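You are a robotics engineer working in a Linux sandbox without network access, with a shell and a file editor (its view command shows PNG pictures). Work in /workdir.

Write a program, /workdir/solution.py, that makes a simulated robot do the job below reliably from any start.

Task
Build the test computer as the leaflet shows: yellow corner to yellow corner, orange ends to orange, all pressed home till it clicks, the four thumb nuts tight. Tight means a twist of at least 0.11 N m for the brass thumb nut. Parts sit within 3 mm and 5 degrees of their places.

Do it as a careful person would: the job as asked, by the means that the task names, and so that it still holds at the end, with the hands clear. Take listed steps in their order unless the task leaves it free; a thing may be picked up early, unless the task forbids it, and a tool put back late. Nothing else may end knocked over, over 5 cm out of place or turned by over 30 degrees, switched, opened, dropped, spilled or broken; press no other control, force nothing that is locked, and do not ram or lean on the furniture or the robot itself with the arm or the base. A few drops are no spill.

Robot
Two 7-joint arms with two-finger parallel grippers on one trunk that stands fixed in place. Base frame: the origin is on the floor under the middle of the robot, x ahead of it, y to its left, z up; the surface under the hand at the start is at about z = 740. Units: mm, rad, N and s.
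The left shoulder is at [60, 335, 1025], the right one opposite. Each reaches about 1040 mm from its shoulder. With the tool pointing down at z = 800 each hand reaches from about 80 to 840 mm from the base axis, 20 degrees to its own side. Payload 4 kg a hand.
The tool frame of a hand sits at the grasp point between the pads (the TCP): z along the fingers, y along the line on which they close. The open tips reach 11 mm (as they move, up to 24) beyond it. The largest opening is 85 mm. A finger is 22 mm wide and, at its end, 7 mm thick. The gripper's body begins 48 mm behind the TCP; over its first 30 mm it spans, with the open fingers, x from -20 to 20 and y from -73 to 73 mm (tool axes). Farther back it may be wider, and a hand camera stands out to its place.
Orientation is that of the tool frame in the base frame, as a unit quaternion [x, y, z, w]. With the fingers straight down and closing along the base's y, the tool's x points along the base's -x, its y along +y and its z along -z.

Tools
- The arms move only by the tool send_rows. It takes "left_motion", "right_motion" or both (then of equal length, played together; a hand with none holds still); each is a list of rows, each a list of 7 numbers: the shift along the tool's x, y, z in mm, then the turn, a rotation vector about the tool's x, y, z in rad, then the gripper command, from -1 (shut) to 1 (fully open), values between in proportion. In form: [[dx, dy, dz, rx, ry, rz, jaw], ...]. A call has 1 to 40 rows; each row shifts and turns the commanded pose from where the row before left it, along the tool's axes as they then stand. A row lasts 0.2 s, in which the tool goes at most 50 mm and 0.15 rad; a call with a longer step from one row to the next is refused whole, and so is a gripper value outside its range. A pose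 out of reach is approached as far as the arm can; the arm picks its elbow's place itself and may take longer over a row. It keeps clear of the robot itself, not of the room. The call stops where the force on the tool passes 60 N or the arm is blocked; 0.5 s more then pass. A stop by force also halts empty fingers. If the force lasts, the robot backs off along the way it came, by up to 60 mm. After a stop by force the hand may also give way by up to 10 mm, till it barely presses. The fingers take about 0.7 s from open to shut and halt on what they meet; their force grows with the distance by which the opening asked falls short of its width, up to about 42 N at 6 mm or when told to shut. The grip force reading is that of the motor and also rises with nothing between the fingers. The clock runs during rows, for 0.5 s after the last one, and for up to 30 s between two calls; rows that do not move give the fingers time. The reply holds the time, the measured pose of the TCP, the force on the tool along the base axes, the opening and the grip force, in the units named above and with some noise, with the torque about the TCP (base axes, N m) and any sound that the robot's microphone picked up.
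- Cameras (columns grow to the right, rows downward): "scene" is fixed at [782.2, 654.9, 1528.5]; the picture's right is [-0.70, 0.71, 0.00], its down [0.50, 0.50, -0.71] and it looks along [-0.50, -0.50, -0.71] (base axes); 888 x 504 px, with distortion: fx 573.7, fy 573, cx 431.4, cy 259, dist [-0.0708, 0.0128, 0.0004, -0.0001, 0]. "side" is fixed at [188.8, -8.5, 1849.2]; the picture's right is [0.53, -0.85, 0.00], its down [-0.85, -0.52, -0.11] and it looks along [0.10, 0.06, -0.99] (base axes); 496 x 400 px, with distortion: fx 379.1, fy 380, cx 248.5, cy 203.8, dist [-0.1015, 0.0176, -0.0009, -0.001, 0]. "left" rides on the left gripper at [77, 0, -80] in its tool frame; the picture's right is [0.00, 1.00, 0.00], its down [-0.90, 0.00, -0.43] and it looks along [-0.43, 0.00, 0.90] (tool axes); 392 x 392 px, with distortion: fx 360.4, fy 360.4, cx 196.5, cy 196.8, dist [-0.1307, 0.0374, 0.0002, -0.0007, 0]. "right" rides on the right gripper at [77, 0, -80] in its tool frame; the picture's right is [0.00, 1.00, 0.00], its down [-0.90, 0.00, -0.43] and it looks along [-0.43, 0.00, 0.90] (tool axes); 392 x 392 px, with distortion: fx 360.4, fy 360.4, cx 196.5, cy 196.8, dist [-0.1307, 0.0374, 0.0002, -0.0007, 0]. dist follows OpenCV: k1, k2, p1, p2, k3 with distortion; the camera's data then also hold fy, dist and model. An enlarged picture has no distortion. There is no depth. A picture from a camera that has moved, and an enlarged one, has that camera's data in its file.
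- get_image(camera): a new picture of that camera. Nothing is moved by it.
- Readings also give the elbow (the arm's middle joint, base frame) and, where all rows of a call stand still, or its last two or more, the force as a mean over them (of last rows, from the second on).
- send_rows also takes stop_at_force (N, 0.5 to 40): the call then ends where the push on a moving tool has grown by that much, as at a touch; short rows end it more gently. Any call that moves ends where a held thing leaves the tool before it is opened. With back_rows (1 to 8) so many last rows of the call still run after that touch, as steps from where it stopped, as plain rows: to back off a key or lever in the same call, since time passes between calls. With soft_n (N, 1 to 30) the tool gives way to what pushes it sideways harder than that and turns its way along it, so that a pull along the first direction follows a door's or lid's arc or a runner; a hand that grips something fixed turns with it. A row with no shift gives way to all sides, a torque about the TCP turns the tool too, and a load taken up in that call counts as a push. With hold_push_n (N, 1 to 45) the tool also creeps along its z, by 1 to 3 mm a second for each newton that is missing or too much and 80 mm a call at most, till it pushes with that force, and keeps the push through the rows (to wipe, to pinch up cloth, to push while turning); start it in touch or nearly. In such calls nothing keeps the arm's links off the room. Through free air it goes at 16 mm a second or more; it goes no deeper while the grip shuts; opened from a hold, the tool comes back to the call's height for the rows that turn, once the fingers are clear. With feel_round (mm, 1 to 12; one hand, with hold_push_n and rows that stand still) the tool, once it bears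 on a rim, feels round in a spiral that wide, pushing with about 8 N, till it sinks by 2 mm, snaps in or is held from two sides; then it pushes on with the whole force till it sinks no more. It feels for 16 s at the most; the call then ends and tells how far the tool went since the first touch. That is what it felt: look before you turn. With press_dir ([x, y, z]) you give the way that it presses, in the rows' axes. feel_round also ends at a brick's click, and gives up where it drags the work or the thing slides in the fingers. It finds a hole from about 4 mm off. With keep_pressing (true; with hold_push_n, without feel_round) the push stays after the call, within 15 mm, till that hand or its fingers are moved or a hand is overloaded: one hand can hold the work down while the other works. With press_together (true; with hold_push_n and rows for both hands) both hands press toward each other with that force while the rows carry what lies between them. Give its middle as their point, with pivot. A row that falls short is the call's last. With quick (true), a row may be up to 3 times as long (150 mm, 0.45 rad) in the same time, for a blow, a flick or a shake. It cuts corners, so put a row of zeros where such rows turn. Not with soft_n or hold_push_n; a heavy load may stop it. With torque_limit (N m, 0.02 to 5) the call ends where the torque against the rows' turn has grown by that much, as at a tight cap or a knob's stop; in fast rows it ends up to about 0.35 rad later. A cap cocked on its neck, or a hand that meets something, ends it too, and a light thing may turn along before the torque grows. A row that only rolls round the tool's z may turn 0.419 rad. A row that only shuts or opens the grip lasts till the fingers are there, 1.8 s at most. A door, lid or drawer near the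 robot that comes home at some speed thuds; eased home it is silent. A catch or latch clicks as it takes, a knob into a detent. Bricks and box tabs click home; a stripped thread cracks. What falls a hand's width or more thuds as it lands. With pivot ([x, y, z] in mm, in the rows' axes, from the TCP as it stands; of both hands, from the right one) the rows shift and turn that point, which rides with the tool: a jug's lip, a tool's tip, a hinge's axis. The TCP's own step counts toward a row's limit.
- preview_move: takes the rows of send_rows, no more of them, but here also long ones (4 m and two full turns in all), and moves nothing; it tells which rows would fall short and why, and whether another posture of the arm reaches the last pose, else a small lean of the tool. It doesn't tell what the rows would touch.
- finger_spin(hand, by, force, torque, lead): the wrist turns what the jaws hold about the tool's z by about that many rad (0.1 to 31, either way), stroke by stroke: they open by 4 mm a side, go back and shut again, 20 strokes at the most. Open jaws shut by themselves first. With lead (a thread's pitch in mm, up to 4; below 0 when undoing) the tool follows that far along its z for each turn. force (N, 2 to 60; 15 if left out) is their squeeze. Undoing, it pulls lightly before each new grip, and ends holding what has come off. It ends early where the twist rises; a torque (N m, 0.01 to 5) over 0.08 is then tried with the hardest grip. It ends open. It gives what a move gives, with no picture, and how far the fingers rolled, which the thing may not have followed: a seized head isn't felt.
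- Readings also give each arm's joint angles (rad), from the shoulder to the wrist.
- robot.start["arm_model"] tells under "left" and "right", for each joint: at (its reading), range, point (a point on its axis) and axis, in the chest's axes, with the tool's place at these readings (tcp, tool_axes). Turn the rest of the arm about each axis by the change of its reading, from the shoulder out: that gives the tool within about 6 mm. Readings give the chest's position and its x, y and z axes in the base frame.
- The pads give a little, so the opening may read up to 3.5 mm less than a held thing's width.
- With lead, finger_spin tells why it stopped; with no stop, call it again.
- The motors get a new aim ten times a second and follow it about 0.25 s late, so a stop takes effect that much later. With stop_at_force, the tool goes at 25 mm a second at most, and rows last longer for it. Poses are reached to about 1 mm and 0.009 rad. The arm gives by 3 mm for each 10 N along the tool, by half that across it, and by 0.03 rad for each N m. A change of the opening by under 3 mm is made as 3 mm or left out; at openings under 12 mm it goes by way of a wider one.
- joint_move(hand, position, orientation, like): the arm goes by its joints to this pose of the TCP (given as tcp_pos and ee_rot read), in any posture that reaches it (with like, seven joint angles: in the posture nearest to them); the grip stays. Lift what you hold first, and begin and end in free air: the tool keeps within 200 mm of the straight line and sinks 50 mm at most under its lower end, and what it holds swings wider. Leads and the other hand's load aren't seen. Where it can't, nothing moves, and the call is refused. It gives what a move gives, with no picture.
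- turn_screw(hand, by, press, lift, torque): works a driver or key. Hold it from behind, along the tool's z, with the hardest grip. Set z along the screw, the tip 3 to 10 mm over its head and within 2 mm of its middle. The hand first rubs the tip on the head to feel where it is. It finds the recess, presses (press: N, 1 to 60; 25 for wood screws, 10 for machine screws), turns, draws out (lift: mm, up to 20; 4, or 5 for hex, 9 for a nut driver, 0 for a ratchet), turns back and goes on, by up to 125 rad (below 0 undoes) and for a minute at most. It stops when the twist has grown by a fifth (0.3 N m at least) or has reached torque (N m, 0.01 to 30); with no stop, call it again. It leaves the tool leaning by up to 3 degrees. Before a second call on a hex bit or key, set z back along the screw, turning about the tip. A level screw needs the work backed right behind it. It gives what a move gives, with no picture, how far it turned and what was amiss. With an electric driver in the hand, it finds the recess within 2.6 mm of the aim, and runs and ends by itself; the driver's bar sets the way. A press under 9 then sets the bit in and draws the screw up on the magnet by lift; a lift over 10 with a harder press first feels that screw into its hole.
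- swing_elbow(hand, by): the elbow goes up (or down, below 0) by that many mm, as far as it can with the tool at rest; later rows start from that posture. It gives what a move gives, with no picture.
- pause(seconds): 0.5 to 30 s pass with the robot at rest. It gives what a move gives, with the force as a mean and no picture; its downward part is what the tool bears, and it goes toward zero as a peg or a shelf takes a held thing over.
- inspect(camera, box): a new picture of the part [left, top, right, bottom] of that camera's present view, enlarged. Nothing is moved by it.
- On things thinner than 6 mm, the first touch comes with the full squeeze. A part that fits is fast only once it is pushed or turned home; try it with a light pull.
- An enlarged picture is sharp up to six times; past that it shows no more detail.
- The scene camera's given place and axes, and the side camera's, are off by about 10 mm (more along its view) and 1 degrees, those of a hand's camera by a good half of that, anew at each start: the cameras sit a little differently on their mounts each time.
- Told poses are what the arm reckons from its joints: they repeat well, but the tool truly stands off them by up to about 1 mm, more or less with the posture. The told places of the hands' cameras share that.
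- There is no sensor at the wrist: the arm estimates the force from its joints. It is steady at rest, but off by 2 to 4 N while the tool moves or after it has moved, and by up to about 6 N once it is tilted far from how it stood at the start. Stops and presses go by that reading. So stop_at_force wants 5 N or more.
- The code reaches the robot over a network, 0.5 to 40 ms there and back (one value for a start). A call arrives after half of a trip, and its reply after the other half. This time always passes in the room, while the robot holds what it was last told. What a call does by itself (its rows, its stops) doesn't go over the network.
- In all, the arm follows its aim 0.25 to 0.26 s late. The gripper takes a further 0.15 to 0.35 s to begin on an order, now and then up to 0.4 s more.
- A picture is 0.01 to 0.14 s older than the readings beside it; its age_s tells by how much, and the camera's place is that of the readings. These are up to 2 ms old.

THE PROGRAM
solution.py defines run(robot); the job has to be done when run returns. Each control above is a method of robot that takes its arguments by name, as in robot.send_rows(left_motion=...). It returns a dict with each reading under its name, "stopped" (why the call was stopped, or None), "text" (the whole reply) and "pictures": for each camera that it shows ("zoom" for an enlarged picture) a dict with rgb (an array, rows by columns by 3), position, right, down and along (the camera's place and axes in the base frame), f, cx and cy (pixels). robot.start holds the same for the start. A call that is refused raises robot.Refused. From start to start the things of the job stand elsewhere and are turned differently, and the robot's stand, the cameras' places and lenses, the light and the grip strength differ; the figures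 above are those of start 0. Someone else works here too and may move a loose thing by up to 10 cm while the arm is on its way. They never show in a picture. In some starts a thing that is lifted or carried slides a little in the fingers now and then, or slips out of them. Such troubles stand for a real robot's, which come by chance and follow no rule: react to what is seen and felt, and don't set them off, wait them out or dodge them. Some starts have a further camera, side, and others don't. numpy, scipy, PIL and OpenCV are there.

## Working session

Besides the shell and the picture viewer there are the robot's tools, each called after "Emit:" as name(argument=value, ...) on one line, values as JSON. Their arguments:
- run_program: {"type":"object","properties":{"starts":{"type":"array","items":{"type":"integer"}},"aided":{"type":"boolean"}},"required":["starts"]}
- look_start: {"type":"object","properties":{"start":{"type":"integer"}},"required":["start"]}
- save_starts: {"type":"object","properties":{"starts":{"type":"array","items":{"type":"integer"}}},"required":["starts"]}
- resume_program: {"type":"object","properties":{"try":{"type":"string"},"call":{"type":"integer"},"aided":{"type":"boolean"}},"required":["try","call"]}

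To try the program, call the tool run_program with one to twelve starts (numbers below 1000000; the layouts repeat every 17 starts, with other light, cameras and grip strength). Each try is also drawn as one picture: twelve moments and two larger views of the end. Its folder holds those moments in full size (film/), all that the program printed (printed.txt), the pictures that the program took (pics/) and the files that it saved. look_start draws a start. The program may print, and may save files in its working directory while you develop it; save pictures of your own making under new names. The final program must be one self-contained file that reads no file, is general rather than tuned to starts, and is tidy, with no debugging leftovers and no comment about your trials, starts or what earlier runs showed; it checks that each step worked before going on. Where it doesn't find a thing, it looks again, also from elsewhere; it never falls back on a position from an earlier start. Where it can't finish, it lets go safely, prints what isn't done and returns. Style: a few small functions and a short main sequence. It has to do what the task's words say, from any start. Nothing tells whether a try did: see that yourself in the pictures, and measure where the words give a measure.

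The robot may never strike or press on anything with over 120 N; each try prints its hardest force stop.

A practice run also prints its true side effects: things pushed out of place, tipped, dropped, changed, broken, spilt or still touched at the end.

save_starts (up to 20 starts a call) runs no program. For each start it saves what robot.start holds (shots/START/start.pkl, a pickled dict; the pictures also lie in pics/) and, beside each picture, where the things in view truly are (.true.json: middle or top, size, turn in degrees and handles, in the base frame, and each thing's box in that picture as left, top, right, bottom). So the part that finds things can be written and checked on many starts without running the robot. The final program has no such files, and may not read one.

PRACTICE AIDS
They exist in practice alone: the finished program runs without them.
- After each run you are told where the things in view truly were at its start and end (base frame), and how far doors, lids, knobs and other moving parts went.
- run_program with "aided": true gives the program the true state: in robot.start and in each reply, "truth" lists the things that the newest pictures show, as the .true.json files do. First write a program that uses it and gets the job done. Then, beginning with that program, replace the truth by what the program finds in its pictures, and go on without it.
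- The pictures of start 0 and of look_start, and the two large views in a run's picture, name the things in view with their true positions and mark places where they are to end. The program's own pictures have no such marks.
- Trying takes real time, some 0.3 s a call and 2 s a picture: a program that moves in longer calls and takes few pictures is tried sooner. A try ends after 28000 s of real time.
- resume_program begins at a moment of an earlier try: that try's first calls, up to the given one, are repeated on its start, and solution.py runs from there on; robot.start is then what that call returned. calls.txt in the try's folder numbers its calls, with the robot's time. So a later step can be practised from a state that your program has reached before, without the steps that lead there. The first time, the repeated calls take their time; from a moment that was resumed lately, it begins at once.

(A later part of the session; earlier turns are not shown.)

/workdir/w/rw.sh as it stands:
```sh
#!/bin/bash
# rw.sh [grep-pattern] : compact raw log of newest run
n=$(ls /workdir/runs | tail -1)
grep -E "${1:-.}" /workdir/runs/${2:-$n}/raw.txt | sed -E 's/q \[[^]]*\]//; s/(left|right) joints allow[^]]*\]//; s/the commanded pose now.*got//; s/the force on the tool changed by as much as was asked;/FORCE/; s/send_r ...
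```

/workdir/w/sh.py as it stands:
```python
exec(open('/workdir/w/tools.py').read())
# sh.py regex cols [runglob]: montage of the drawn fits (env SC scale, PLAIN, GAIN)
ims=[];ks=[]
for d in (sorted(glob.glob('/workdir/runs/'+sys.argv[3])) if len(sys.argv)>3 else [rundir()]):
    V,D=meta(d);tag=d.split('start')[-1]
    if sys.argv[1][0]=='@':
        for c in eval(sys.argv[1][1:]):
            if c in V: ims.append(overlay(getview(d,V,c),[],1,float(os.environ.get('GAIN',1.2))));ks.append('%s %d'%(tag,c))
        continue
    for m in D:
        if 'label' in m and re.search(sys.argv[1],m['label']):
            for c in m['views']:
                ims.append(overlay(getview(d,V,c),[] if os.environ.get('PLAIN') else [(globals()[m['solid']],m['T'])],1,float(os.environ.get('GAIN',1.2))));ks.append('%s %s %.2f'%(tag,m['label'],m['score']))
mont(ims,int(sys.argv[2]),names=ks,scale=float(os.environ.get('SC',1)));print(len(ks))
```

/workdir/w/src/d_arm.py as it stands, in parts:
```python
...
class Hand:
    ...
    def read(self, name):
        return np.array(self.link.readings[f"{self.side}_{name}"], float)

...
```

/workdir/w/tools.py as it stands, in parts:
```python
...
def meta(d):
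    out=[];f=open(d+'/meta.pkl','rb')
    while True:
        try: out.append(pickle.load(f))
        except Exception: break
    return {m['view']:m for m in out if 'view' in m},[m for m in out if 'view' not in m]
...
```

```bash
cd /workdir; sed -n '50,135p' runs/026_start26/log.txt | cut -c1-200; W=210 w/rw.sh '^\[(32[3-6]|36[3-5]|49[5-7]|52[0-3]|90[4-9]) ' 026_start26
```

```text
[315 410 c47]   watch
[315 410 c47]   plan thumb nut [-172.1  279.8  -34.6] tilt 1 ready slant 1 right cost 5.3 w 16 open 30/30 slant at goal 0
[318 416 c47]   refit grasp NUT moved [-0.2 -0.3 -0. ] [0.1 0.1 0. ] score 0.42
[323 423 c47]   grasped thumb nut width 15.7 of 16.0
[326 427 c48]     STOPPED send_rows stopped in row 5 (right hand): the held thing left the tool; the commanded pose is now the measured one
[326 427 c48]   TROUBLE send the thumb nut has left the fingers
[329 433 c48]   watch
[343 454 c53]   recognise thumb nut gold 240 [-101.  248.] 3 views 0.41 L 0.6 [-101.5  249.2  -23.4] tilt 0 mid [447.7  15.6 762. ]
[343 454 c54]   plan thumb nut [-101.5  249.2  -23.4] tilt 0 ready slant 0 right cost 4.6 w 16 open 30/30 slant at goal 0
[347 468 c54]   refit grasp NUT moved [ 2.4  1.  -0. ] [ 0.5 -0.  -0.1] score 0.3
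[352 475 c54]   grasped thumb nut width 15.7 of 16.0
[357 480 c54]   refit check_hold NUT moved [ 0.8 -0.   0. ] [-0.4  2.4  0.3] score 0.44
[358 480 c54]   refit aim STUD moved [0.7 0.  0. ] [-0.  0.  0.] score 0.53
[363 486 c54]     feel place 7 True short by [-0.1 -0.4 16.3] F [-0.4  1.1  0.7]
[364 488 c54]   TROUBLE place the thumb nut stays 8.3 mm off its seat
[365 490 c54]     STOPPED send_rows stopped in row 6 (right hand): the held thing left the tool; the commanded pose is now the measured one
[365 490 c54]   TROUBLE send the thumb nut has left the fingers
[368 496 c55]   watch
[381 511 c57]   recognise thumb nut gold 140 [-55.  31.] 3 views 0.11 L 0.3 [-47.3  25.3  -5.3] tilt 61 mid [ 495.5 -208.4  776.5]
[397 534 c58]   recognise thumb nut gold 205 [-24. 191.] 3 views 0.63 L 1 [-28.9 206.3 -26. ] tilt 2 mid [520.2 -27.1 759.4]
[397 534 c59]   plan thumb nut [-28.9 206.3 -26. ] tilt 2 ready slant 2 right cost 4.5 w 16 open 30/30 slant at goal 0
[401 542 c59]   refit grasp NUT moved [ 0.7  1.  -0. ] [ 0.2 -0.6  0.4] score 0.53
[406 550 c59]   grasped thumb nut width 16.0 of 16.0
[411 556 c59]   refit check_hold NUT moved [-0. -0.  0.] [ 0.3  1.2 -0.2] score 0.59
[412 556 c59]   refit aim STUD moved [1.  0.6 0. ] [0. 0. 0.] score 0.64
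[417 563 c59]     feel place 7 True short by [-0.2 -0.6  8.5] F [-0.8 -0.6  0.6]
[417 563 c59]   release thumb nut [85.8 96.   5.6] tilt 0 F [-0.8 -0.6  0.6] w 16.0
[420 567 c59]   placed, clicked True
[421 568 c59] CHECKPOINT before 3 thumb nut call 421 MB 244
[424 573 c59]   watch
[424 573 c60]   plan thumb nut [-87.5 397.9 -23.3] tilt 0 ready slant 0 left cost 5.7 w 16 open 30/30 slant at goal 0
[431 588 c60]   refit grasp NUT moved [ 0.3  0.7 -0. ] [-0.3  0.1  0. ] score 0.56
[436 596 c60]   grasped thumb nut width 15.7 of 16.0
[441 602 c60]   refit check_hold NUT moved [-0. -0. -0.] [-0.2 -0.5  0.1] score 0.65
[442 602 c60]   refit aim STUD moved [2.8 1.6 0. ] [-0.  0.  0.] score 0.48
[447 608 c60]     feel place 7 True short by [ 0.4 -0.6 16.9] F [0.3 1.3 0.5]
[448 609 c60]   TROUBLE place the thumb nut stays 8.9 mm off its seat
[451 611 c60]   refit check_hold NUT moved [ 0. -0. -0.] [-0.  0.  0.] score 0.65
[452 611 c61]   TROUBLE travel the other arm is in the way
[452 611 c61]   TROUBLE travel no free way for the right arm
[452 611 c62]   TROUBLE travel no free way for the right arm
[452 611 c62]   survey check_hold got 0 of 2
[452 611 c62]   side check 1 views 0.68 [ 0.7 -0.  -0.7] [0.6 0.4 0. ]
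[455 615 c62]   refit check_hold NUT moved [-0.  0. -0.] [-0.4 -0.   0.3] score 0.7
[456 615 c62]   refit aim STUD moved [3.  1.5 0. ] [-0.  0.  0.] score 0.52
[461 621 c62]     feel place 7 True short by [ 0.4  0.2 17.5] F [-1.1  1.2  0.3]
[462 622 c62]   TROUBLE place the thumb nut stays 9.5 mm off its seat
[465 631 c62]     feel set_down 7 True short by [-0.3  0.1  1.6] F [ 1.4 -0.9  1. ]
[465 631 c62]   release thumb nut [-87.8 397.9 -22.7] tilt 0 F [ 1.4 -0.9  1. ] w 15.7
[473 642 c62]   watch
[487 662 c68]   recognise thumb nut gold 248 [-88. 404.] 3 views 0.4 L 0.6 [-87.9 397.6 -23.3] tilt 1 mid [461.5 164.1 762.1]
[487 662 c68]   plan thumb nut [-87.9 397.6 -23.3] tilt 1 ready slant 1 left cost 6.4 w 16 open 30/30 slant at goal 0
[491 674 c68]   refit grasp NUT moved [ 0.1  1.1 -0. ] [-0.1 -0.2  0. ] score 0.55
[496 681 c68]   grasped thumb nut width 15.7 of 16.0
[497 683 c68]   TROUBLE send the thumb nut has left the fingers
[501 689 c68]   watch
[515 709 c73]   recognise thumb nut gold 117 [-92. 416.] 3 views 0.5 L 1 [-91.3 408.2 -25.9] tilt 90 mid [457.9 181.6 752.6]
[515 709 c78]   plan thumb nut [-91.3 408.2 -25.9] tilt 90 DETOUR slant 11 left cost 5.7 w 16 open 30/30 slant at goal 11
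[518 722 c78]   refit grasp NUT moved [-0.5 -0.2  0. ] [-0.2 -0.   0.8] score 0.4
[523 731 c78]     STOPPED send_rows stopped in row 1 (left hand): the held thing left the tool; the commanded pose is now the measured one
[526 734 c78]   TROUBLE grasp the fingers missed the thumb nut
[530 740 c78]   watch
[544 760 c83]   recognise thumb nut gold 114 [-92. 417.] 3 views 0.48 L 1 [-90.6 409.1 -26.1] tilt 90 mid [458.7 182.5 752.4]
[544 760 c87]   plan thumb nut [-90.6 409.1 -26.1] tilt 90 DETOUR slant 11 left cost 5.9 w 16 open 30/30 slant at goal 11
[547 773 c87]   refit grasp NUT moved [ 0.1 -0.1  0. ] [-0.2 -0.   1.5] score 0.36
[551 779 c87]     feel grasp 9 True short by [-0.7 -0.8  4.3] F [0.3 1.  1.6]
[555 786 c87]     feel grasp 9 True short by [ 0.1 -0.8  4.2] F [0.3 0.8 1.4]
[560 793 c87]   grasped thumb nut width 15.1 of 16.0
[564 803 c87]     feel set_down 7 False short by [-0.3  0.   3. ] F [-1.1  1.   5.3]
[564 803 c87]   release thumb nut [-35.5 265.  -15.4] tilt 89 F [-1.1  1.   5.3] w 15.1
[581 826 c92]   recognise thumb nut gold 151 [-49. 268.] 3 views 0.44 L 1 [-39.8 269.4 -14.8] tilt 90 mid [504.5  30.8 763.6]
[581 826 c93]   plan thumb nut [-39.8 269.4 -14.8] tilt 90 ready slant 60 left cost 13.0 w 16 open 30/30 slant at goal 30
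[585 839 c93]   refit grasp NUT moved [-4.  -4.1 -0. ] [ 0.6 -0.6 -0.2] score 0.39
[588 844 c93]     STOPPED send_rows stopped in row 1 (left hand): the held thing left the tool; the commanded pose is now the measured one
[591 848 c93]   TROUBLE grasp the fingers missed the thumb nut
[596 857 c94]   watch
[611 878 c99]   recognise thumb nut gold 184 [ -5. 281.] 3 views 0.26 L 1 [ -3.5 287.2 -26.4] tilt 14 mid [544.1  53.2 758.8]
[620 893 c101]   recognise thumb nut gold 63 [-55.  29.] 3 views 0.17 L 1 [-41.8  24.8   1.7] tilt 76 mid [ 500.3 -208.3  781.8]
[642 922 c103]   recognise thumb nut gold 109 [-157. -259.] 3 views 0.16 L 1 [-166.  -254.5  -16.2] tilt 120 mid [ 387.9 -485.3  758.7]
[667 951 c109]   recognise thumb nut gold 187 [-18. 288.] 3 views 0.47 L 1 [ -3.5 280.7 -15.3] tilt 90 mid [542.8  53.4 763.1]
[667 951 c110]   plan thumb nut [ -3.5 280.7 -15.3] tilt 90 ready slant 40 right cost 18.9 w 16 open 30/30 slant at goal 50
[671 967 c111]   refit grasp NUT moved [ 0.5  0.1 -0. ] [-0.5 -0.2 -0.9] score 0.4
[676 974 c111]   grasped thumb nut width 15.7 of 16.0
[682 984 c111]   refit check_hold NUT moved [ 0.4 -0.2  0. ] [-0.1  0.6  1.6] score 0.37
[683 984 c111]   refit aim STUD moved [ 0.5  0.1 -0.2] [-0. -0. -0.] score 0.41
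[688 990 c111]     feel place 7 True short by [ 0.7  0.4 13.8] F [ 1.8 -1.2  2. ]
[323 423.3] r 1  [369.1, 47.4, 771.8] F [0.0, 0.0, -1.1] M [0.03, 0.12, 0.02] w 15.7 33.9  
[324 424.9] r 5 {'stop_at_force': 25} [368.7, 47.3, 785.0] F [0.6, -0.6, -1.3] M [0.05, 0.1, -0.1] w 15.7 33.9  
[325 426.0] r 3  [369.0, 47.8, 820.7] F [0.2, 0.5, -0.7] M [0.03, 0.06, 0.11] w 15.7 33.8  
[326 427.3] r 12  [490.8, -9.1, 822.1] F [-0.4, -0.2, -1.1] M [0.08, -0.08, 0.13] w 0.0 27.5   stopped in row 5 (right hand): the held thing left the tool; the commanded pose is now the measured one
[363 486.3] r 17 {'stop_at_force': 7} [640.7, -135.0, 818.8] F [-0.4, 1.1, 0.7] M [-0.09, -0.11, -0.08] w 15.7 34.1   stopped in row 7 (right hand): FORCE 
[364 487.6] r 4  [640.9, -134.5, 837.1] F [-1.2, 1.2, 0.1] M [-0.15, -0.17, 0.14] w 15.7 34.1  
[365 489.5] r 7  [458.9, 17.4, 809.2] F [-0.3, 0.5, -0.2] M [0.0, -0.08, 0.07] w 0.0 25.4   stopped in row 6 (right hand): the held thing left the tool; the commanded pose is now the measured one
[495 680.0] l 12 {'stop_at_force': 9} [460.2, 158.2, 782.6] F [-0.1, -0.8, 0.0] M [-0.03, -0.06, 0.02] w 30.4 0.0  
[496 681.1] l 1  [460.2, 158.2, 782.6] F [-0.1, -0.8, 0.1] M [-0.02, -0.05, 0.02] w 15.7 33.8  
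[497 682.7] l 5 {'stop_at_force': 25} [460.6, 158.3, 795.8] F [0.2, 1.5, -1.4] M [-0.17, -0.35, -0.22] w 0.0 24.8   stopped in row 5 (left hand): the held thing left the tool; the commanded pose is now the meas
[520 724.7] l 2  [452.9, 167.8, 807.3] F [0.4, 0.7, -0.6] M [-0.15, 0.02, -0.06] w 30.4 0.0  
[521 725.6] l 2  [453.7, 166.9, 808.3] F [0.8, -0.3, -0.2] M [0.08, 0.19, -0.1] w 30.4 0.0  
[522 728.9] l 13 {'stop_at_force': 9} [456.0, 173.8, 772.4] F [-0.8, -0.4, 0.3] M [0.05, -0.21, -0.11] w 30.4 0.0  
[523 730.6] l 1  [456.6, 171.8, 777.9] F [0.7, 0.1, 0.2] M [0.11, -0.09, 0.02] w 0.0 25.5   stopped in row 1 (left hand): the held thing left the tool; the commanded pose is now the measured one
[904 1322.3] l 1  [436.1, 32.7, 1010.8] F [-0.1, 0.7, -0.3] M [-0.25, 0.06, 0.14] w 9.2 33.6  
[905 1323.4] r 1  [443.2, -15.5, 1012.3] F [0.3, 2.2, -1.4] M [0.0, 0.1, 0.22] w 41.6 0.1  
[906 1324.5] r 3  [444.4, -26.1, 1017.7] F [0.6, 2.0, -3.7] M [0.24, 0.13, 0.27] w 41.6 0.0  
[907 1325.8] r 4  [443.9, -61.0, 1032.7] F [0.9, 0.8, -2.7] M [0.15, 0.23, 0.4] w 41.6 0.0  
[908 1329.2] r 14  [367.5, -458.6, 1094.2] F [-0.9, -0.1, 0.2] M [-0.05, 0.01, 0.03] w 41.6 0.0  
[909 1330.9] l 17  [479.7, -13.2, 1009.7] F [-2.1, 0.6, 2.1] M [0.17, -0.29, 0.24] w 0.0 27.3   heard: thud stopped in row 6 (left hand): the held thing left the tool; the commanded pose is now the measured one
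```

```bash
cd /workdir; free -m | head -2; sed -n '/before 9/,$p' runs/026_start28/log.txt | cut -c1-200 | head -40; echo; sed -n '254,270p' runs/026_start31/log.txt | cut -c1-200; echo; sed -n '80,104p' runs/026_start31/log.txt | cut -c1-200
```

```text
               total        used        free      shared  buff/cache   available
Mem:            3984         350        3583          13         289        3633
[581 860 c95] CHECKPOINT before 9 beeper module call 581 MB 243
[585 867 c95]   watch
[585 867 c105]   plan beeper module [-114.7 -348.4  -21.2] tilt 89 DETOUR slant 10 left cost 6.6 w 12 open 26/26 slant at goal 10
[590 887 c105]   refit grasp BEEPER moved [-0.1 -0.3 -0. ] [-0.2 -0.5  0.4] score 0.52
[594 894 c105]   grasped beeper module width 12.0 of 11.8
[598 905 c106]     feel set_down 7 False short by [0.5 0.8 0.8] F [0.2 1.  4.3]
[598 905 c106]   release beeper module [-50.2 255.9 -21.2] tilt 89 F [0.2 1.  4.3] w 12.0
[613 922 c108]   recognise beeper module black 86 [-37. 261.] 3 views 0.63 L 1 [-50.1 255.8 -21.4] tilt 90 mid [358.  377.5 756.4]
[613 922 c108]   plan beeper module [-50.1 255.8 -21.4] tilt 90 ready slant 40 left cost 18.2 w 12 open 26/26 slant at goal 50
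[616 930 c109]   refit grasp BEEPER moved [-0.1  0.1  0.2] [ 0.  -0.5 -0.1] score 0.68
[621 937 c109]   grasped beeper module width 12.0 of 11.8
[627 946 c109]   refit check_hold BEEPER moved [-0.5  0.   0. ] [-1.3  1.3  4.7] score 0.39
[628 946 c109]   refit aim BOARD moved [0.8 0.8 0. ] [-0.  -0.  -0.1] score 0.66
[633 952 c109]     feel place 11 True short by [ 0.3  0.3 15.3] F [2.2 3.7 2.5]
[634 959 c109]     feel_round [475.9, 202.9, 815.2] [2.8, 3.8, -1.0] left joints allow a turn about the tool's z of: [2.269, -5.934] the left tool went since the first touch: [-9.0, -0.6, -3.8] stoppe
[634 959 c109]   TROUBLE send the beeper module has left the fingers
[639 969 c109]   watch
[653 992 c112]   recognise beeper module black 194 [ -8. -77.] 3 views 0.15 L 0.3 [ -2.3 -67.2  24.3] tilt 175 mid [396.8  49.4 790.3]
[653 992 c113]   survey examine got 0 of 3
[663 1008 c119]   recognise beeper module black 94 [  3. -71.] 3 views 0.31 L 1 [ -8.7 -80.2   9.4] tilt 27 mid [388.2  41.7 797.7]
[676 1029 c127]   recognise beeper module black 436 [12. 55.] 3 views 0.28 L 1 [19.6 59.  28.1] tilt 179 mid [417.6 175.7 794.1]
[685 1045 c134]   recognise beeper module black 382 [-33.  55.] 3 views 0.26 L 1 [-10.5  74.6  27.4] tilt 139 mid [381.2 186.9 796.3]
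[685 1045 c134]   survey examine got 0 of 3
[691 1060 c135]   survey examine got 0 of 3
[712 1088 c138]   recognise beeper module black 88 [-64. -69.] 3 views 0.17 L 0.3 [-47.  -71.2  22.9] tilt 161 mid [347.2  46.2 789.5]
[721 1100 c140]   recognise beeper module black 88 [-51. -69.] 3 views 0.18 L 0.3 [-41.3 -69.5  21.3] tilt 162 mid [353.3  46.5 787.8]
[731 1115 c143]   recognise beeper module black 84 [-38. -69.] 3 views 0.15 L 0.3 [-29.1 -71.   22.4] tilt 160 mid [365.4  43.9 789.1]
[741 1132 c145]   recognise beeper module black 79 [-26. -68.] 3 views 0.13 L 0.3 [-35.1 -64.8  20.3] tilt 136 mid [370.8  54.1 789.6]
[753 1148 c152]   recognise beeper module black 167 [-64.  73.] 3 views 0.23 L 1 [-45.5  71.7  18.8] tilt 104 mid [341.2 186.4 793.7]
[762 1163 c158]   recognise beeper module black 181 [-28.  73.] 3 views 0.28 L 1 [-13.5  68.5  25.1] tilt 129 mid [375.1 185.4 795.5]
[771 1178 c165]   recognise beeper module black 105 [-65.  56.] 3 views 0.22 L 1 [-44.7  71.3  26. ] tilt 117 mid [343.4 184.1 798.4]
[780 1193 c171]   recognise beeper module black 233 [71. 62.] 3 views 0.43 L 1 [74.  46.6  3.2] tilt 75 mid [471.  174.9 784.1]
[780 1193 c185]   TROUBLE plan no way was found to get hold of the beeper module
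[784 1218 c185]   watch
[797 1234 c187]   recognise beeper module black 576 [39. 74.] 3 views 0.09 L 0.3 [64.6 75.6  4.3] tilt 98 mid [450.8 192.8 780.4]
[806 1244 c194]   recognise beeper module black 290 [72. 59.] 3 views 0.44 L 1 [73.7 46.7  2.7] tilt 75 mid [470.8 174.9 783.6]
[806 1244 c208]   TROUBLE plan no way was found to get hold of the beeper module
[810 1271 c208]   watch
[823 1286 c214]   recognise beeper module black 551 [63. 58.] 3 views 0.39 L 1 [73.8 46.6  3.3] tilt 76 mid [470.7 174.9 783.8]
[823 1286 c227]   TROUBLE plan no way was found to get hold of the beeper module

[1320 2090 c376]   TROUBLE send the beeper module has left the fingers
[1325 2098 c377]   watch
[1330 2107 c377]   survey examine got 0 of 3
[1343 2120 c384]   recognise beeper module black 789 [42. 51.] 3 views 0.27 L 1 [46.8 60.6 11.7] tilt 150 mid [445.   71.7 779.7]
[1349 2135 c384]   survey examine got 0 of 3
[1360 2153 c387]   recognise beeper module black 642 [-41. -67.] 3 views 0.16 L 0.3 [-35.1 -59.4   9.5] tilt 84 mid [363.2 -54.3 788.9]
[1371 2168 c390]   recognise beeper module black 745 [24. 75.] 3 views 0.18 L 1 [45.  69.4 25.3] tilt 114 mid [433.1  83.  798.7]
[1380 2179 c392]   recognise beeper module black 197 [-7. 93.] 3 views 0.09 L 0.3 [ 6.2 82.8 11.7] tilt 111 mid [393.7  97.6 785.7]
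[1385 2188 c392]   survey examine got 0 of 3
[1392 2195 c393]   survey examine got 0 of 3
[1392 2195 c393]   survey examine got 0 of 3
[1403 2208 c396]   recognise beeper module black 85 [-64.  55.] 3 views 0.19 L 1 [-53.3  46.1  28.1] tilt 127 mid [338.8  70.  799.3]
[1419 2239 c398]   recognise beeper module black 502 [-59. -69.] 3 views 0.14 L 0.3 [-59.7 -66.   21.3] tilt 161 mid [342.5 -49.2 788.3]
[1430 2256 c399]   survey examine got 0 of 3
[1441 2272 c405]   recognise beeper module black 109 [-196.   64.] 3 views 0.21 L 1 [-198.2   54.7  -21.1] tilt 81 mid [200.4  59.9 758.8]
[1455 2296 c407]   recognise beeper module black 337 [-16.  92.] 3 views 0.06 L 0.3 [  3.8 102.1  23.2] tilt 138 mid [397.1 113.  792.7]
[1466 2313 c410]   recognise beeper module black 46 [ 77. -50.] 3 views 0.08 L 0.3 [ 72.7 -32.    3.9] tilt 100 mid [470.9 -26.7 780. ]

[340 438 c45]   TROUBLE send the processor has left the fingers
[343 444 c45]   watch
[356 464 c53]   recognise processor green 624 [-59.  96.] 3 views 0.22 L 1 [-66.3  95.2  11.4] tilt 57 mid [332.  109.9 791. ]
[370 493 c62]   recognise processor green 1792 [17. 21.] 3 views 0.27 L 1 [-12.9  -2.1   2.7] tilt 14 mid [384.9  15.  783.4]
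[379 512 c65]   recognise processor green 1177 [-84.  53.] 3 views 0.14 L 1 [-69.   31.2  -8.9] tilt 27 mid [328.7  47.1 771.6]
[389 530 c73]   recognise processor green 1111 [ 51. -43.] 3 views 0.33 L 1 [ 23.2 -64.9  17.4] tilt 140 mid [420.7 -49.4 793.6]
[428 582 c78]   recognise processor green 667 [ 86. -52.] 3 views 0.18 L 1 [ 66.1 -77.2  43. ] tilt 60 mid [462.4 -59.8 822.4]
[449 610 c82]   recognise processor green 574 [-69. -21.] 3 views 0.12 L 1 [-28.9 -28.8   4. ] tilt 20 mid [370.2 -11.6 784.6]
[470 636 c91]   recognise processor green 615 [-60.  96.] 3 views 0.31 L 1 [-62.9  93.6  24.1] tilt 119 mid [335.3 112.6 801.1]
[482 655 c99]   recognise processor green 1280 [30. 96.] 3 views 0.39 L 1 [36.6 86.3 22.2] tilt 111 mid [434.9 105.5 799.5]
[482 655 c103]   plan processor [36.6 86.3 22.2] tilt 111 ready slant 31 left cost 12.2 w 40 open 54/52 slant at goal 47 right cost 7.3 w 32 open 46/46 slant at goal 0
[485 671 c103]   refit grasp PROCESSOR moved [ 1.5 -0.2  0. ] [-0.  -0.   1.3] score 0.12
[485 671 c103]   TROUBLE grasp the processor is not where it was
[491 681 c103]   watch
[504 697 c111]   recognise processor green 687 [33. 96.] 3 views 0.41 L 1 [ 29.5 105.4  21.9] tilt 92 mid [427.8 119.8 800. ]
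[504 697 c119]   plan processor [ 29.5 105.4  21.9] tilt 92 ready slant 2 left cost 8.1 w 40 open 54/52 slant at goal 53 right cost 7.4 w 32 open 46/46 slant at goal 0
[507 716 c119]   refit grasp PROCESSOR moved [ 1.9 -0.3  0. ] [-0.3 -0.1  0.1] score 0.53
[514 726 c119]   TROUBLE grasp the fingers missed the processor
[519 733 c119]   watch
[532 748 c127]   recognise processor green 555 [29. 97.] 3 views 0.33 L 1 [34.5 84.6 16.3] tilt 109 mid [433.2 103.8 793.7]
[541 764 c135]   recognise processor green 656 [-60.  98.] 3 views 0.3 L 1 [-64.1  92.6  23.4] tilt 117 mid [334.1 111.7 800.5]
[558 791 c140]   recognise processor gold 34 [ -51. -165.] 3 views 0.63 L 1 [ -25.6 -151.2  -15.7] tilt 35 mid [ 372.8 -135.8  764.5]
[558 791 c144]   plan processor [ -25.6 -151.2  -15.7] tilt 35 DETOUR slant 5 left cost 10.9 w 40 open 54/54 slant at goal 5
[562 808 c144]   refit grasp PROCESSOR moved [-0.2  0.7 -0. ] [-0.2 -0.1  0.1] score 0.55
[567 816 c144]   grasped processor width 40.2 of 40.0
```

```bash
cd /workdir; cat w/tools.py | head -50; python3 - <<'EOF'
exec(open('/workdir/w/tools.py').read())
d='/workdir/runs/026_start28'
V,D=meta(d)
print([ (c,np.round(m['point'])) for c,m in V.items() if m['radius']==200 and c>630][:8])
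EOF
```

```text
import glob,pickle,sys,os,re,time
import numpy as np
for _f in sorted(glob.glob('/workdir/w/src/[a-y]_*.py')): exec(compile(open(_f).read(),_f,'exec'))
from PIL import Image,ImageDraw
from scipy.optimize import least_squares
np.set_printoptions(precision=2,suppress=True,linewidth=200)
def load(run):
    S=pickle.load(open(glob.glob(f'/workdir/runs/{run}')[0]+'/shots.pkl','rb'))
    if 'start' in S:
        w={c:cast(S['start'][c]['rgb']) for c in ('left','right')}
        for p in S.values():
            if 'side' in p and 'tool' in p: p['white']=w[p['side']]
    return S
def mkview(p,mount=None,screens=()):
    v=View(p,p['tool']@(p['mount'] if mount is None else mount),p.get('white',np.ones(3)),screens); v.tool=p['tool']; return v
def mont(ims,cols,out='/workdir/w/a.png',names=None,scale=1):
    w=max(i.shape[1] for i in ims);h=max(i.shape[0] for i in ims)
    W=Image.new('RGB',(w*cols,h*((len(ims)+cols-1)//cols)))
    for k,i in enumerate(ims):
        im=Image.fromarray(np.ascontiguousarray(i))
        if names: ImageDraw.Draw(im).text((3,3),names[k],fill=(255,0,255))
        W.paste(im,((k%cols)*w,(k//cols)*h))
    if scale!=1: W=W.resize((int(W.width*scale),int(W.height*scale)),Image.LANCZOS)
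    W.save(out)
def overlay(v,things,k=1,gain=1):
    im=cv2.resize(np.clip(v.rgb.astype(float)*gain,0,255).astype(np.uint8),None,fx=k,fy=k,interpolation=cv2.INTER_CUBIC)
    for j,(s,T) in enumerate(things):
        for u in v.trace(s,T,v.visible_edges(s,T))[1]:
            x,y=np.round((u+.5)*k-.5).astype(int); im[y:y+1+(k>1),x:x+1+(k>1)]=[(255,0,255),(0,255,0),(0,255,255)][j%3]
    return im
def ortho(views,T,ar,br,res,tick=10,gain=1):
    "plane z=0 of frame T; image columns = frame x (ar), rows = frame y (br)"
    a=np.arange(*ar,res);b=np.arange(*br,res);A,B=np.meshgrid(a,b);P=carry(T,np.stack([A,B,A*0],-1))
    im=np.zeros(A.shape+(3,),np.uint8);best=np.full(A.shape,-1e9)
    for v in views:
        u=v.project(P);q=np.where(v.inside(u,1),-np.abs(u-v.size/2).max(-1),-2e9);m=q>best
        im[m]=sample(np.clip(v.rgb*float(gain),0,255).astype(np.uint8),u)[m];best=np.maximum(best,q)
    im=Image.fromarray(im);d=ImageDraw.Draw(im)
    xs=np.arange(np.ceil(ar[0]/tick)*tick,ar[1],tick);ys=np.arange(np.ceil(br[0]/tick)*tick,br[1],tick)
    for x in xs:
        d.text(((x-ar[0])/res-6,1),'%g'%x,fill=(255,255,0))
        for y in ys: d.rectangle([(x-ar[0])/res,(y-br[0])/res]*2,fill=(255,0,255)); d.point([((x-ar[0])/res+i,(y-br[0])/res+j) for i,j in((1,0),(-1,0),(0,1),(0,-1))],fill=(255,0,255))
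    for y in ys: d.text((1,(y-br[0])/res-5),'%g'%y,fill=(255,255,0))
    return np.array(im)
def refine(solid,groups,fixed=(),reaches=(1.5,1,.7,.5,.4,.3,.25,.2,.2),sig=1.0,freeT=True,sigT=(3,.02),flat=True):
    """groups: list of [T, views]; refine piece params (lo/hi faces) and per-group poses. returns solid, sd"""
    P=solid.drawn.copy();n=len(P);npc=len(solid.pieces);P0=P.copy()
    # params per piece: centre(3), half(3)
    for reach in reaches:
        s=Solid(P[:npc],P[npc:],solid.spacing)
[(639, array([ 487., -152.,  796.])), (643, array([473., 184., 751.])), (667, array([528., 227., 751.])), (691, array([528.,   7., 751.])), (694, array([ 529., -213.,  751.])), (697, array([ 289., -213.,  751.])), (700, array([288.,   7., 751.])), (744, array([288., 227., 751.]))]
```

```bash
cd /workdir; SC=0.8 python3 w/sh.py '@[643,667,700,744]' 4 026_start28
```

```text
4
```

View /workdir/w/a.png

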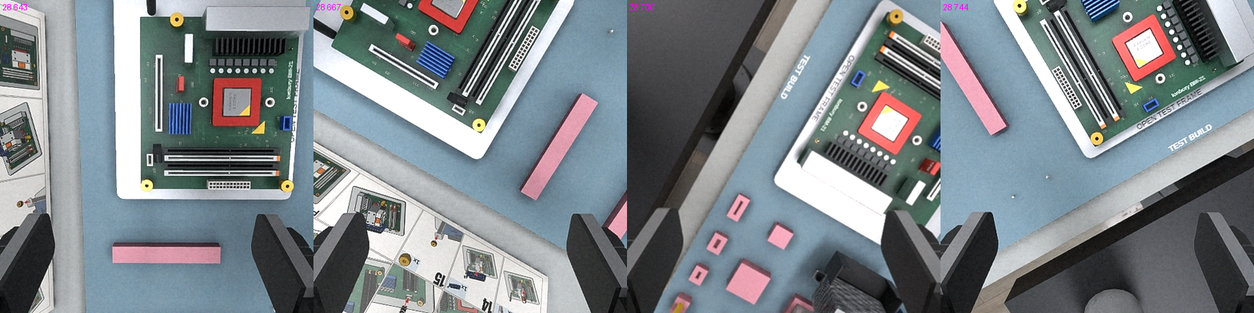

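```bash
cd /workdir; sed -n '/before 6/,/before 7/p' runs/026_start32/log.txt | cut -c1-190 | head -60; for s in 32 67; do grep -B6 -A4 'missed the thumb' runs/026_start$s/log.txt | cut -c1-190; done
```

```text
[522 698 c90] CHECKPOINT before 6 chipset heat sink call 522 MB 245
[525 703 c90]   watch
[537 715 c100]   recognise chipset heat sink blue 835 [ -78. -426.] 3 views 0.25 L 1 [ -78.5 -424.3  -27.6] tilt 37 mid [ 324.7 -459.4  758. ]
[554 750 c104]   recognise chipset heat sink blue 252 [-85.  20.] 3 views 0.14 L 1 [-70.4   7.8  14.1] tilt 71 mid [318.9 -25.  795.4]
[585 784 c114]   recognise chipset heat sink blue 1160 [ -80. -421.] 3 views 0.33 L 1 [ -77.9 -431.   -27.8] tilt 25 mid [ 321.2 -460.1  758.7]
[604 815 c118]   recognise chipset heat sink blue 357 [-85.  20.] 3 views 0.16 L 1 [-66.2   9.   24.7] tilt 69 mid [323.2 -24.  806.4]
[632 850 c128]   recognise chipset heat sink blue 1001 [ -83. -426.] 3 views 0.4 L 1 [ -81.1 -423.1  -23.9] tilt 47 mid [ 322.2 -460.3  760.6]
[632 850 c129]   plan chipset heat sink [ -81.1 -423.1  -23.9] tilt 47 ready slant 32 right cost 11.3 w 26 open 35/40 slant at goal 20
[636 870 c129]   refit grasp HEAT_SINK moved [ 0.1 -0.4  0. ] [ 0.1 -0.4 -0.7] score 0.2
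[636 870 c129]   TROUBLE grasp the chipset heat sink is not where it was
[640 877 c129]   watch
[653 892 c138]   recognise chipset heat sink blue 897 [ -77. -425.] 3 views 0.33 L 1 [ -73.1 -432.5  -18.7] tilt 120 mid [ 325.  -457.5  755.3]
[670 924 c142]   recognise chipset heat sink blue 255 [-85.  20.] 3 views 0.12 L 1 [-70.8   7.4  13.9] tilt 71 mid [318.6 -25.3 795.3]
[701 959 c147]   recognise chipset heat sink blue 1070 [ -82. -421.] 3 views 0.18 L 0.3 [ -74.9 -418.   -29.6] tilt 38 mid [ 323.5 -456.4  755.9]
[720 985 c151]   recognise chipset heat sink blue 358 [-85.  20.] 3 views 0.04 L 1 [-76.6   2.8   4.8] tilt 60 mid [313.5 -30.2 787.8]
[748 1019 c161]   recognise chipset heat sink blue 1073 [ -82. -425.] 3 views 0.32 L 1 [ -79.8 -423.9  -27.6] tilt 37 mid [ 322.9 -459.7  758.1]
[764 1049 c165]   recognise chipset heat sink blue 261 [-85.  20.] 3 views 0.11 L 1 [-69.2   7.5   4.3] tilt 50 mid [321.8 -25.2 788.5]
[783 1075 c166]   TROUBLE fetch the chipset heat sink was not found
[787 1080 c166]   watch
[799 1093 c176]   recognise chipset heat sink blue 980 [ -78. -423.] 3 views 0.34 L 1 [ -74.6 -421.6  -29.7] tilt 27 mid [ 324.4 -458.5  756.8]
[816 1126 c180]   recognise chipset heat sink blue 247 [-85.  19.] 3 views 0.05 L 1 [-76.8   7.1   0.2] tilt 40 mid [321.2 -31.6 785.5]
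[849 1167 c190]   recognise chipset heat sink blue 1018 [ -80. -419.] 3 views 0.35 L 1 [ -76.3 -421.6  -29.1] tilt 29 mid [ 322.4 -458.9  757.2]
[868 1196 c194]   recognise chipset heat sink blue 356 [-85.  20.] 3 views 0.12 L 1 [-67.8   3.   22.7] tilt 62 mid [322.1 -29.9 805.4]
[896 1231 c204]   recognise chipset heat sink blue 1053 [ -82. -425.] 3 views 0.23 L 0.3 [ -75.  -418.7  -29.4] tilt 38 mid [ 323.3 -457.1  756.1]
[912 1260 c207]   recognise chipset heat sink blue 273 [-84.  19.] 3 views 0.11 L 1 [-69.2   6.9   4. ] tilt 50 mid [321.8 -25.8 788.3]
[931 1286 c208]   TROUBLE fetch the chipset heat sink was not found
[935 1290 c208]   watch
[947 1304 c216]   recognise chipset heat sink blue 933 [ -78. -425.] 3 views 0.34 L 1 [ -77.8 -433.1  -19.7] tilt 119 mid [ 320.2 -458.1  754.4]
[968 1338 c220]   recognise chipset heat sink blue 257 [-85.  17.] 3 views 0.11 L 1 [-75.8  23.   25. ] tilt 87 mid [313.1  -9.9 803.9]
[998 1376 c230]   recognise chipset heat sink blue 1014 [ -80. -419.] 3 views 0.36 L 1 [ -76.1 -420.6  -29.3] tilt 31 mid [ 322.2 -458.1  756.8]
[1017 1407 c234]   recognise chipset heat sink blue 356 [-85.  20.] 3 views 0.05 L 1 [-76.5   3.3   5.7] tilt 62 mid [313.5 -29.7 788.4]
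[1045 1442 c244]   recognise chipset heat sink blue 1054 [ -82. -425.] 3 views 0.44 L 1 [ -68.6 -422.6  -23.6] tilt 52 mid [ 324.1 -459.8  760.4]
[1045 1442 c248]   plan chipset heat sink [ -68.6 -422.6  -23.6] tilt 52 DETOUR slant 49 right cost 19.0 w 14 open 19/23 slant at goal 49
[1048 1460 c248]   refit grasp HEAT_SINK moved [-0.  -0.1 -0. ] [-0.2  0.2  1. ] score 0.15
[1048 1460 c248]   TROUBLE grasp the chipset heat sink is not where it was
[1051 1466 c248]   watch
[1064 1480 c258]   recognise chipset heat sink blue 968 [ -75. -422.] 3 views 0.44 L 1 [ -80.  -422.2  -24.8] tilt 44 mid [ 322.5 -459.6  760.1]
[1064 1480 c258]   plan chipset heat sink [ -80.  -422.2  -24.8] tilt 44 ready slant 36 right cost 8.3 w 26 open 40/40 slant at goal 10
[1068 1497 c258]   refit grasp HEAT_SINK moved [ 0.1  0.  -0. ] [ 0.2 -0.2  0.5] score 0.24
[1068 1497 c258]   TROUBLE grasp the chipset heat sink is not where it was
[1071 1502 c259]   watch
[1084 1518 c267]   recognise chipset heat sink blue 898 [ -77. -425.] 3 views 0.32 L 1 [ -71.1 -432.2  -18.1] tilt 119 mid [ 326.9 -457.2  755.9]
[1101 1549 c270]   recognise chipset heat sink blue 243 [-84.  20.] 3 views 0.04 L 1 [-81.5   7.2 -11.8] tilt 46 mid [309.9 -25.7 772.9]
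[1132 1583 c281]   recognise chipset heat sink blue 1016 [ -80. -419.] 3 views 0.34 L 1 [ -77.6 -431.5  -28.3] tilt 27 mid [ 321.4 -460.3  758.1]
[1151 1613 c284]   recognise chipset heat sink blue 364 [-85.  20.] 3 views 0.07 L 1 [-71.2  -5.6  11.9] tilt 69 mid [318.3 -38.5 793.6]
[1179 1650 c294]   recognise chipset heat sink blue 1056 [ -82. -425.] 3 views 0.34 L 1 [ -81.6 -423.5  -25.6] tilt 48 mid [ 322.7 -459.3  758.8]
[1197 1685 c298]   recognise chipset heat sink blue 274 [-85.  20.] 3 views 0.1 L 1 [-72.1   4.    7.1] tilt 65 mid [317.7 -27.8 789.3]
[1226 1720 c307]   recognise chipset heat sink blue 176 [ -94. -429.] 3 views 0.48 L 1 [ -74.  -421.4  -30.1] tilt 29 mid [ 324.1 -458.6  756.2]
[1226 1720 c308]   plan chipset heat sink [ -74.  -421.4  -30.1] tilt 29 ready slant 19 right cost 7.0 w 26 open 40/40 slant at goal 10
[1229 1732 c308]   refit grasp HEAT_SINK moved [-0.7  1.3  0. ] [0.5 0.6 0.7] score 0.56
[1232 1738 c308]   grasped chipset heat sink width 25.8 of 26.0
[1238 1748 c309]   refit check_hold HEAT_SINK moved [ 0.4  0.1 -0. ] [-0.5 -2.2 -0.1] score 0.6
[1239 1748 c309]   refit aim BOARD moved [-0.3  0.2  0. ] [0.  0.  0.2] score 0.68
[1244 1755 c309]     feel place 11 True short by [-0.2  0.2 10.1] F [-2.   0.2  0. ]
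[1245 1758 c309]     heard snap
[1245 1758 c309]     feel place 26 True short by [ 0.3 -0.6 12.3] F [-0.5  0.5  0.6]
[1245 1758 c309]   release chipset heat sink [47.3 14.3 -0.6] tilt 0 F [-0.5  0.5  0.6] w 25.8
[1248 1762 c309]   placed, clicked True
[1249 1763 c309] CHECKPOINT before 7 wireless module call 1249 MB 245
[394 519 c74]   placed, clicked True
[395 520 c74] CHECKPOINT before 3 thumb nut call 395 MB 245
[404 530 c76] confirm tower cooler [-0.5  0.1 -0.1  0.1 -0.1  0.1] 0.48
[404 530 c76]   watch
[404 530 c79]   plan thumb nut [-109.1  326.9  -27.5] tilt 1 ready slant 9 left cost 5.8 w 16 open 30/30 slant at goal 10
[409 543 c79]   refit grasp NUT moved [ 0.2 -0.1 -0. ] [ 0.3  0.6 -0.1] score 0.65
[417 554 c79]   TROUBLE grasp the fingers missed the thumb nut
[422 560 c80]   watch
[436 579 c81]   recognise thumb nut gold 258 [-62. 353.] 3 views 0.66 L 1 [-62.7 353.3 -27.7] tilt 1 mid [334.9 320.5 757.8]
[436 579 c85]   plan thumb nut [-62.7 353.3 -27.7] tilt 1 ready slant 9 left cost 5.4 w 16 open 30/30 slant at goal 10
[439 586 c85]   refit grasp NUT moved [ 0.2  0.4 -0. ] [ 0.  -0.3  0.2] score 0.55
[383 529 c79]   plan thumb nut [  6.5 259.5 -19.5] tilt 90 ready slant 61 right cost 15.7 w 16 open 30/25 slant at goal 30
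[385 538 c80]   TROUBLE travel no free way for the right arm
[388 543 c80]   watch
[402 557 c86]   recognise thumb nut gold 188 [ -0. 257.] 3 views 0.44 L 1 [  6.6 259.6 -19.4] tilt 90 mid [397.5 176.4 758.9]
[402 557 c87]   plan thumb nut [  6.6 259.6 -19.4] tilt 90 ready slant 50 right cost 17.3 w 16 open 30/30 slant at goal 40
[408 576 c87]   refit grasp NUT moved [-0.2  0.4  0. ] [ 0.  -0.3 -0.5] score 0.49
[414 585 c87]   TROUBLE grasp the fingers missed the thumb nut
[418 594 c87]   watch
[431 608 c93]   recognise thumb nut gold 197 [ 79. 249.] 3 views 0.46 L 1 [ 85.8 247.7 -19. ] tilt 89 mid [476.7 165.8 759.5]
[431 608 c94]   plan thumb nut [ 85.8 247.7 -19. ] tilt 89 ready slant 59 right cost 15.5 w 16 open 30/25 slant at goal 30
[433 618 c94]   TROUBLE travel the other arm is in the way
```

```bash
cd /workdir; SC=0.7 python3 w/sh.py '^(537|585|632|1226)_recog' 6 026_start32
```

```text
12
```

View /workdir/w/a.png

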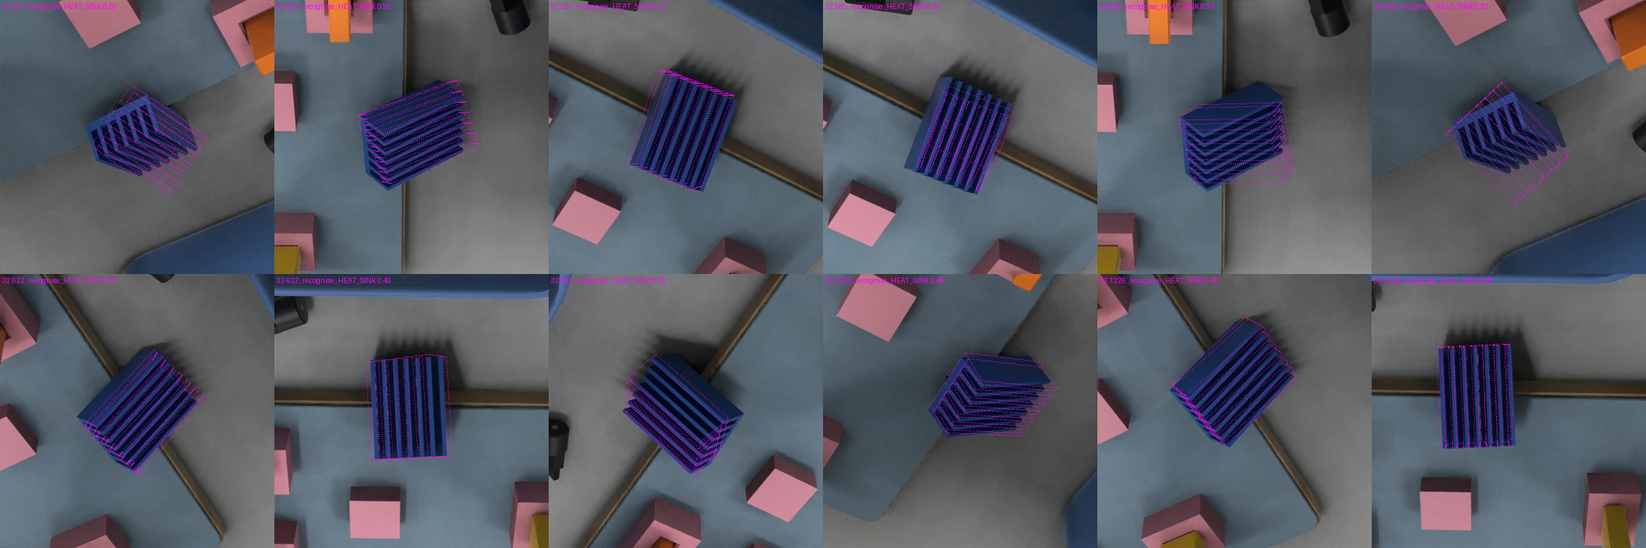

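```bash
cd /workdir; cp -r w/src w/src_v6; sed -n '50,100p' w/tools.py | grep -A8 -E 'def (meta|getview|rundir)'; grep -A6 -E 'def (meta|getview|rundir)' w/tools.py; cat w/off.py | head -40; cat w/ed.py
```

```text
def rundir(pat=None):
    return sorted(glob.glob('/workdir/runs/'+(pat or '*')))[-1]
def meta(d):
    out=[];f=open(d+'/meta.pkl','rb')
    while True:
        try: out.append(pickle.load(f))
        except Exception: break
    return {m['view']:m for m in out if 'view' in m},[m for m in out if 'view' not in m]
def rundir(pat=None):
    return sorted(glob.glob('/workdir/runs/'+(pat or '*')))[-1]
def meta(d):
    out=[];f=open(d+'/meta.pkl','rb')
    while True:
        try: out.append(pickle.load(f))
        except Exception: break
    return {m['view']:m for m in out if 'view' in m},[m for m in out if 'view' not in m]
def getview(d,V,call):
    m=V[call];calls=[int(l.split()[0]) for l in open(d+'/calls.txt') if l.split()[-1]=='inspect']
    fs=sorted(glob.glob(d+'/pics/*_zoom.json'),key=lambda f:int(os.path.basename(f).split('_')[0]))
    f=fs[calls.index(call)-len(calls)]
    p=json.load(open(f));p['rgb']=np.array(Image.open(f[:-4]+'png').convert('RGB'))
    v=View(p,m['pose'],m['white'],[(Solid(s),T) for s,T in m['screens']]);v.tool=m['tool'];v.call=call;return v
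exec(open('/workdir/w/tools.py').read())
class Fake:
    class Refused(Exception): pass
    def __init__(self,s): self.start=pickle.load(open(f'/workdir/shots/{s}/start.pkl','rb'))
def offset(s): return np.array({0:(0,0),3:(0,0),11:(0,0),4:(0,-150),5:(0,-150),6:(0,-150),15:(0,-150),16:(0,-200),9:(150,-350),12:(150,-450)}.get(s%17,(0,-100))+(0,))
def demo(s):
    b=Bench(Fake(s)); b.frame=shift(*(np.array((398.2,117.1,778.2))+offset(s)))
    for p in b.parts:
        if p.home is not None: p.pose=b.frame@p.home
    b.board.pose=b.frame@shift(59.8,267.9,-11.6)
    return b
def setq(b,h,q,w=85):
    T=h.arm.forward(np.array(q))[0]; r=dict(b.link.readings); r[h.side+'_joint angles']=list(q); r[h.side+'_tcp_pos']=T[:3,3]; r[h.side+'_ee_rot']=Rotation.from_matrix(T[:3,:3]).as_quat(); r[h.side+'_width']=w; b.link.readings=r
def sub(p,*pairs):
    p='/workdir/w/src/'+p if '/' not in p else p; s=open(p).read()
    for a,b in pairs:
        assert s.count(a)>=1,(p,a); s=s.replace(a,b)
    open(p,'w').write(s)
def redef(p,name,new):
    import re
    p='/workdir/w/src/'+p; s=open(p).read()
    m=re.search(r'^( *)(def|class) %s\b'%name,s,re.M); ind=m.group(1)
    e=re.search(r'\n\n+(?=%s\S)'%(' {0,%d}'%len(ind)),s[m.start():])
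    end=m.start()+e.start()+1 if e else len(s)
    open(p,'w').write(s[:m.start()]+new+s[end:])
```

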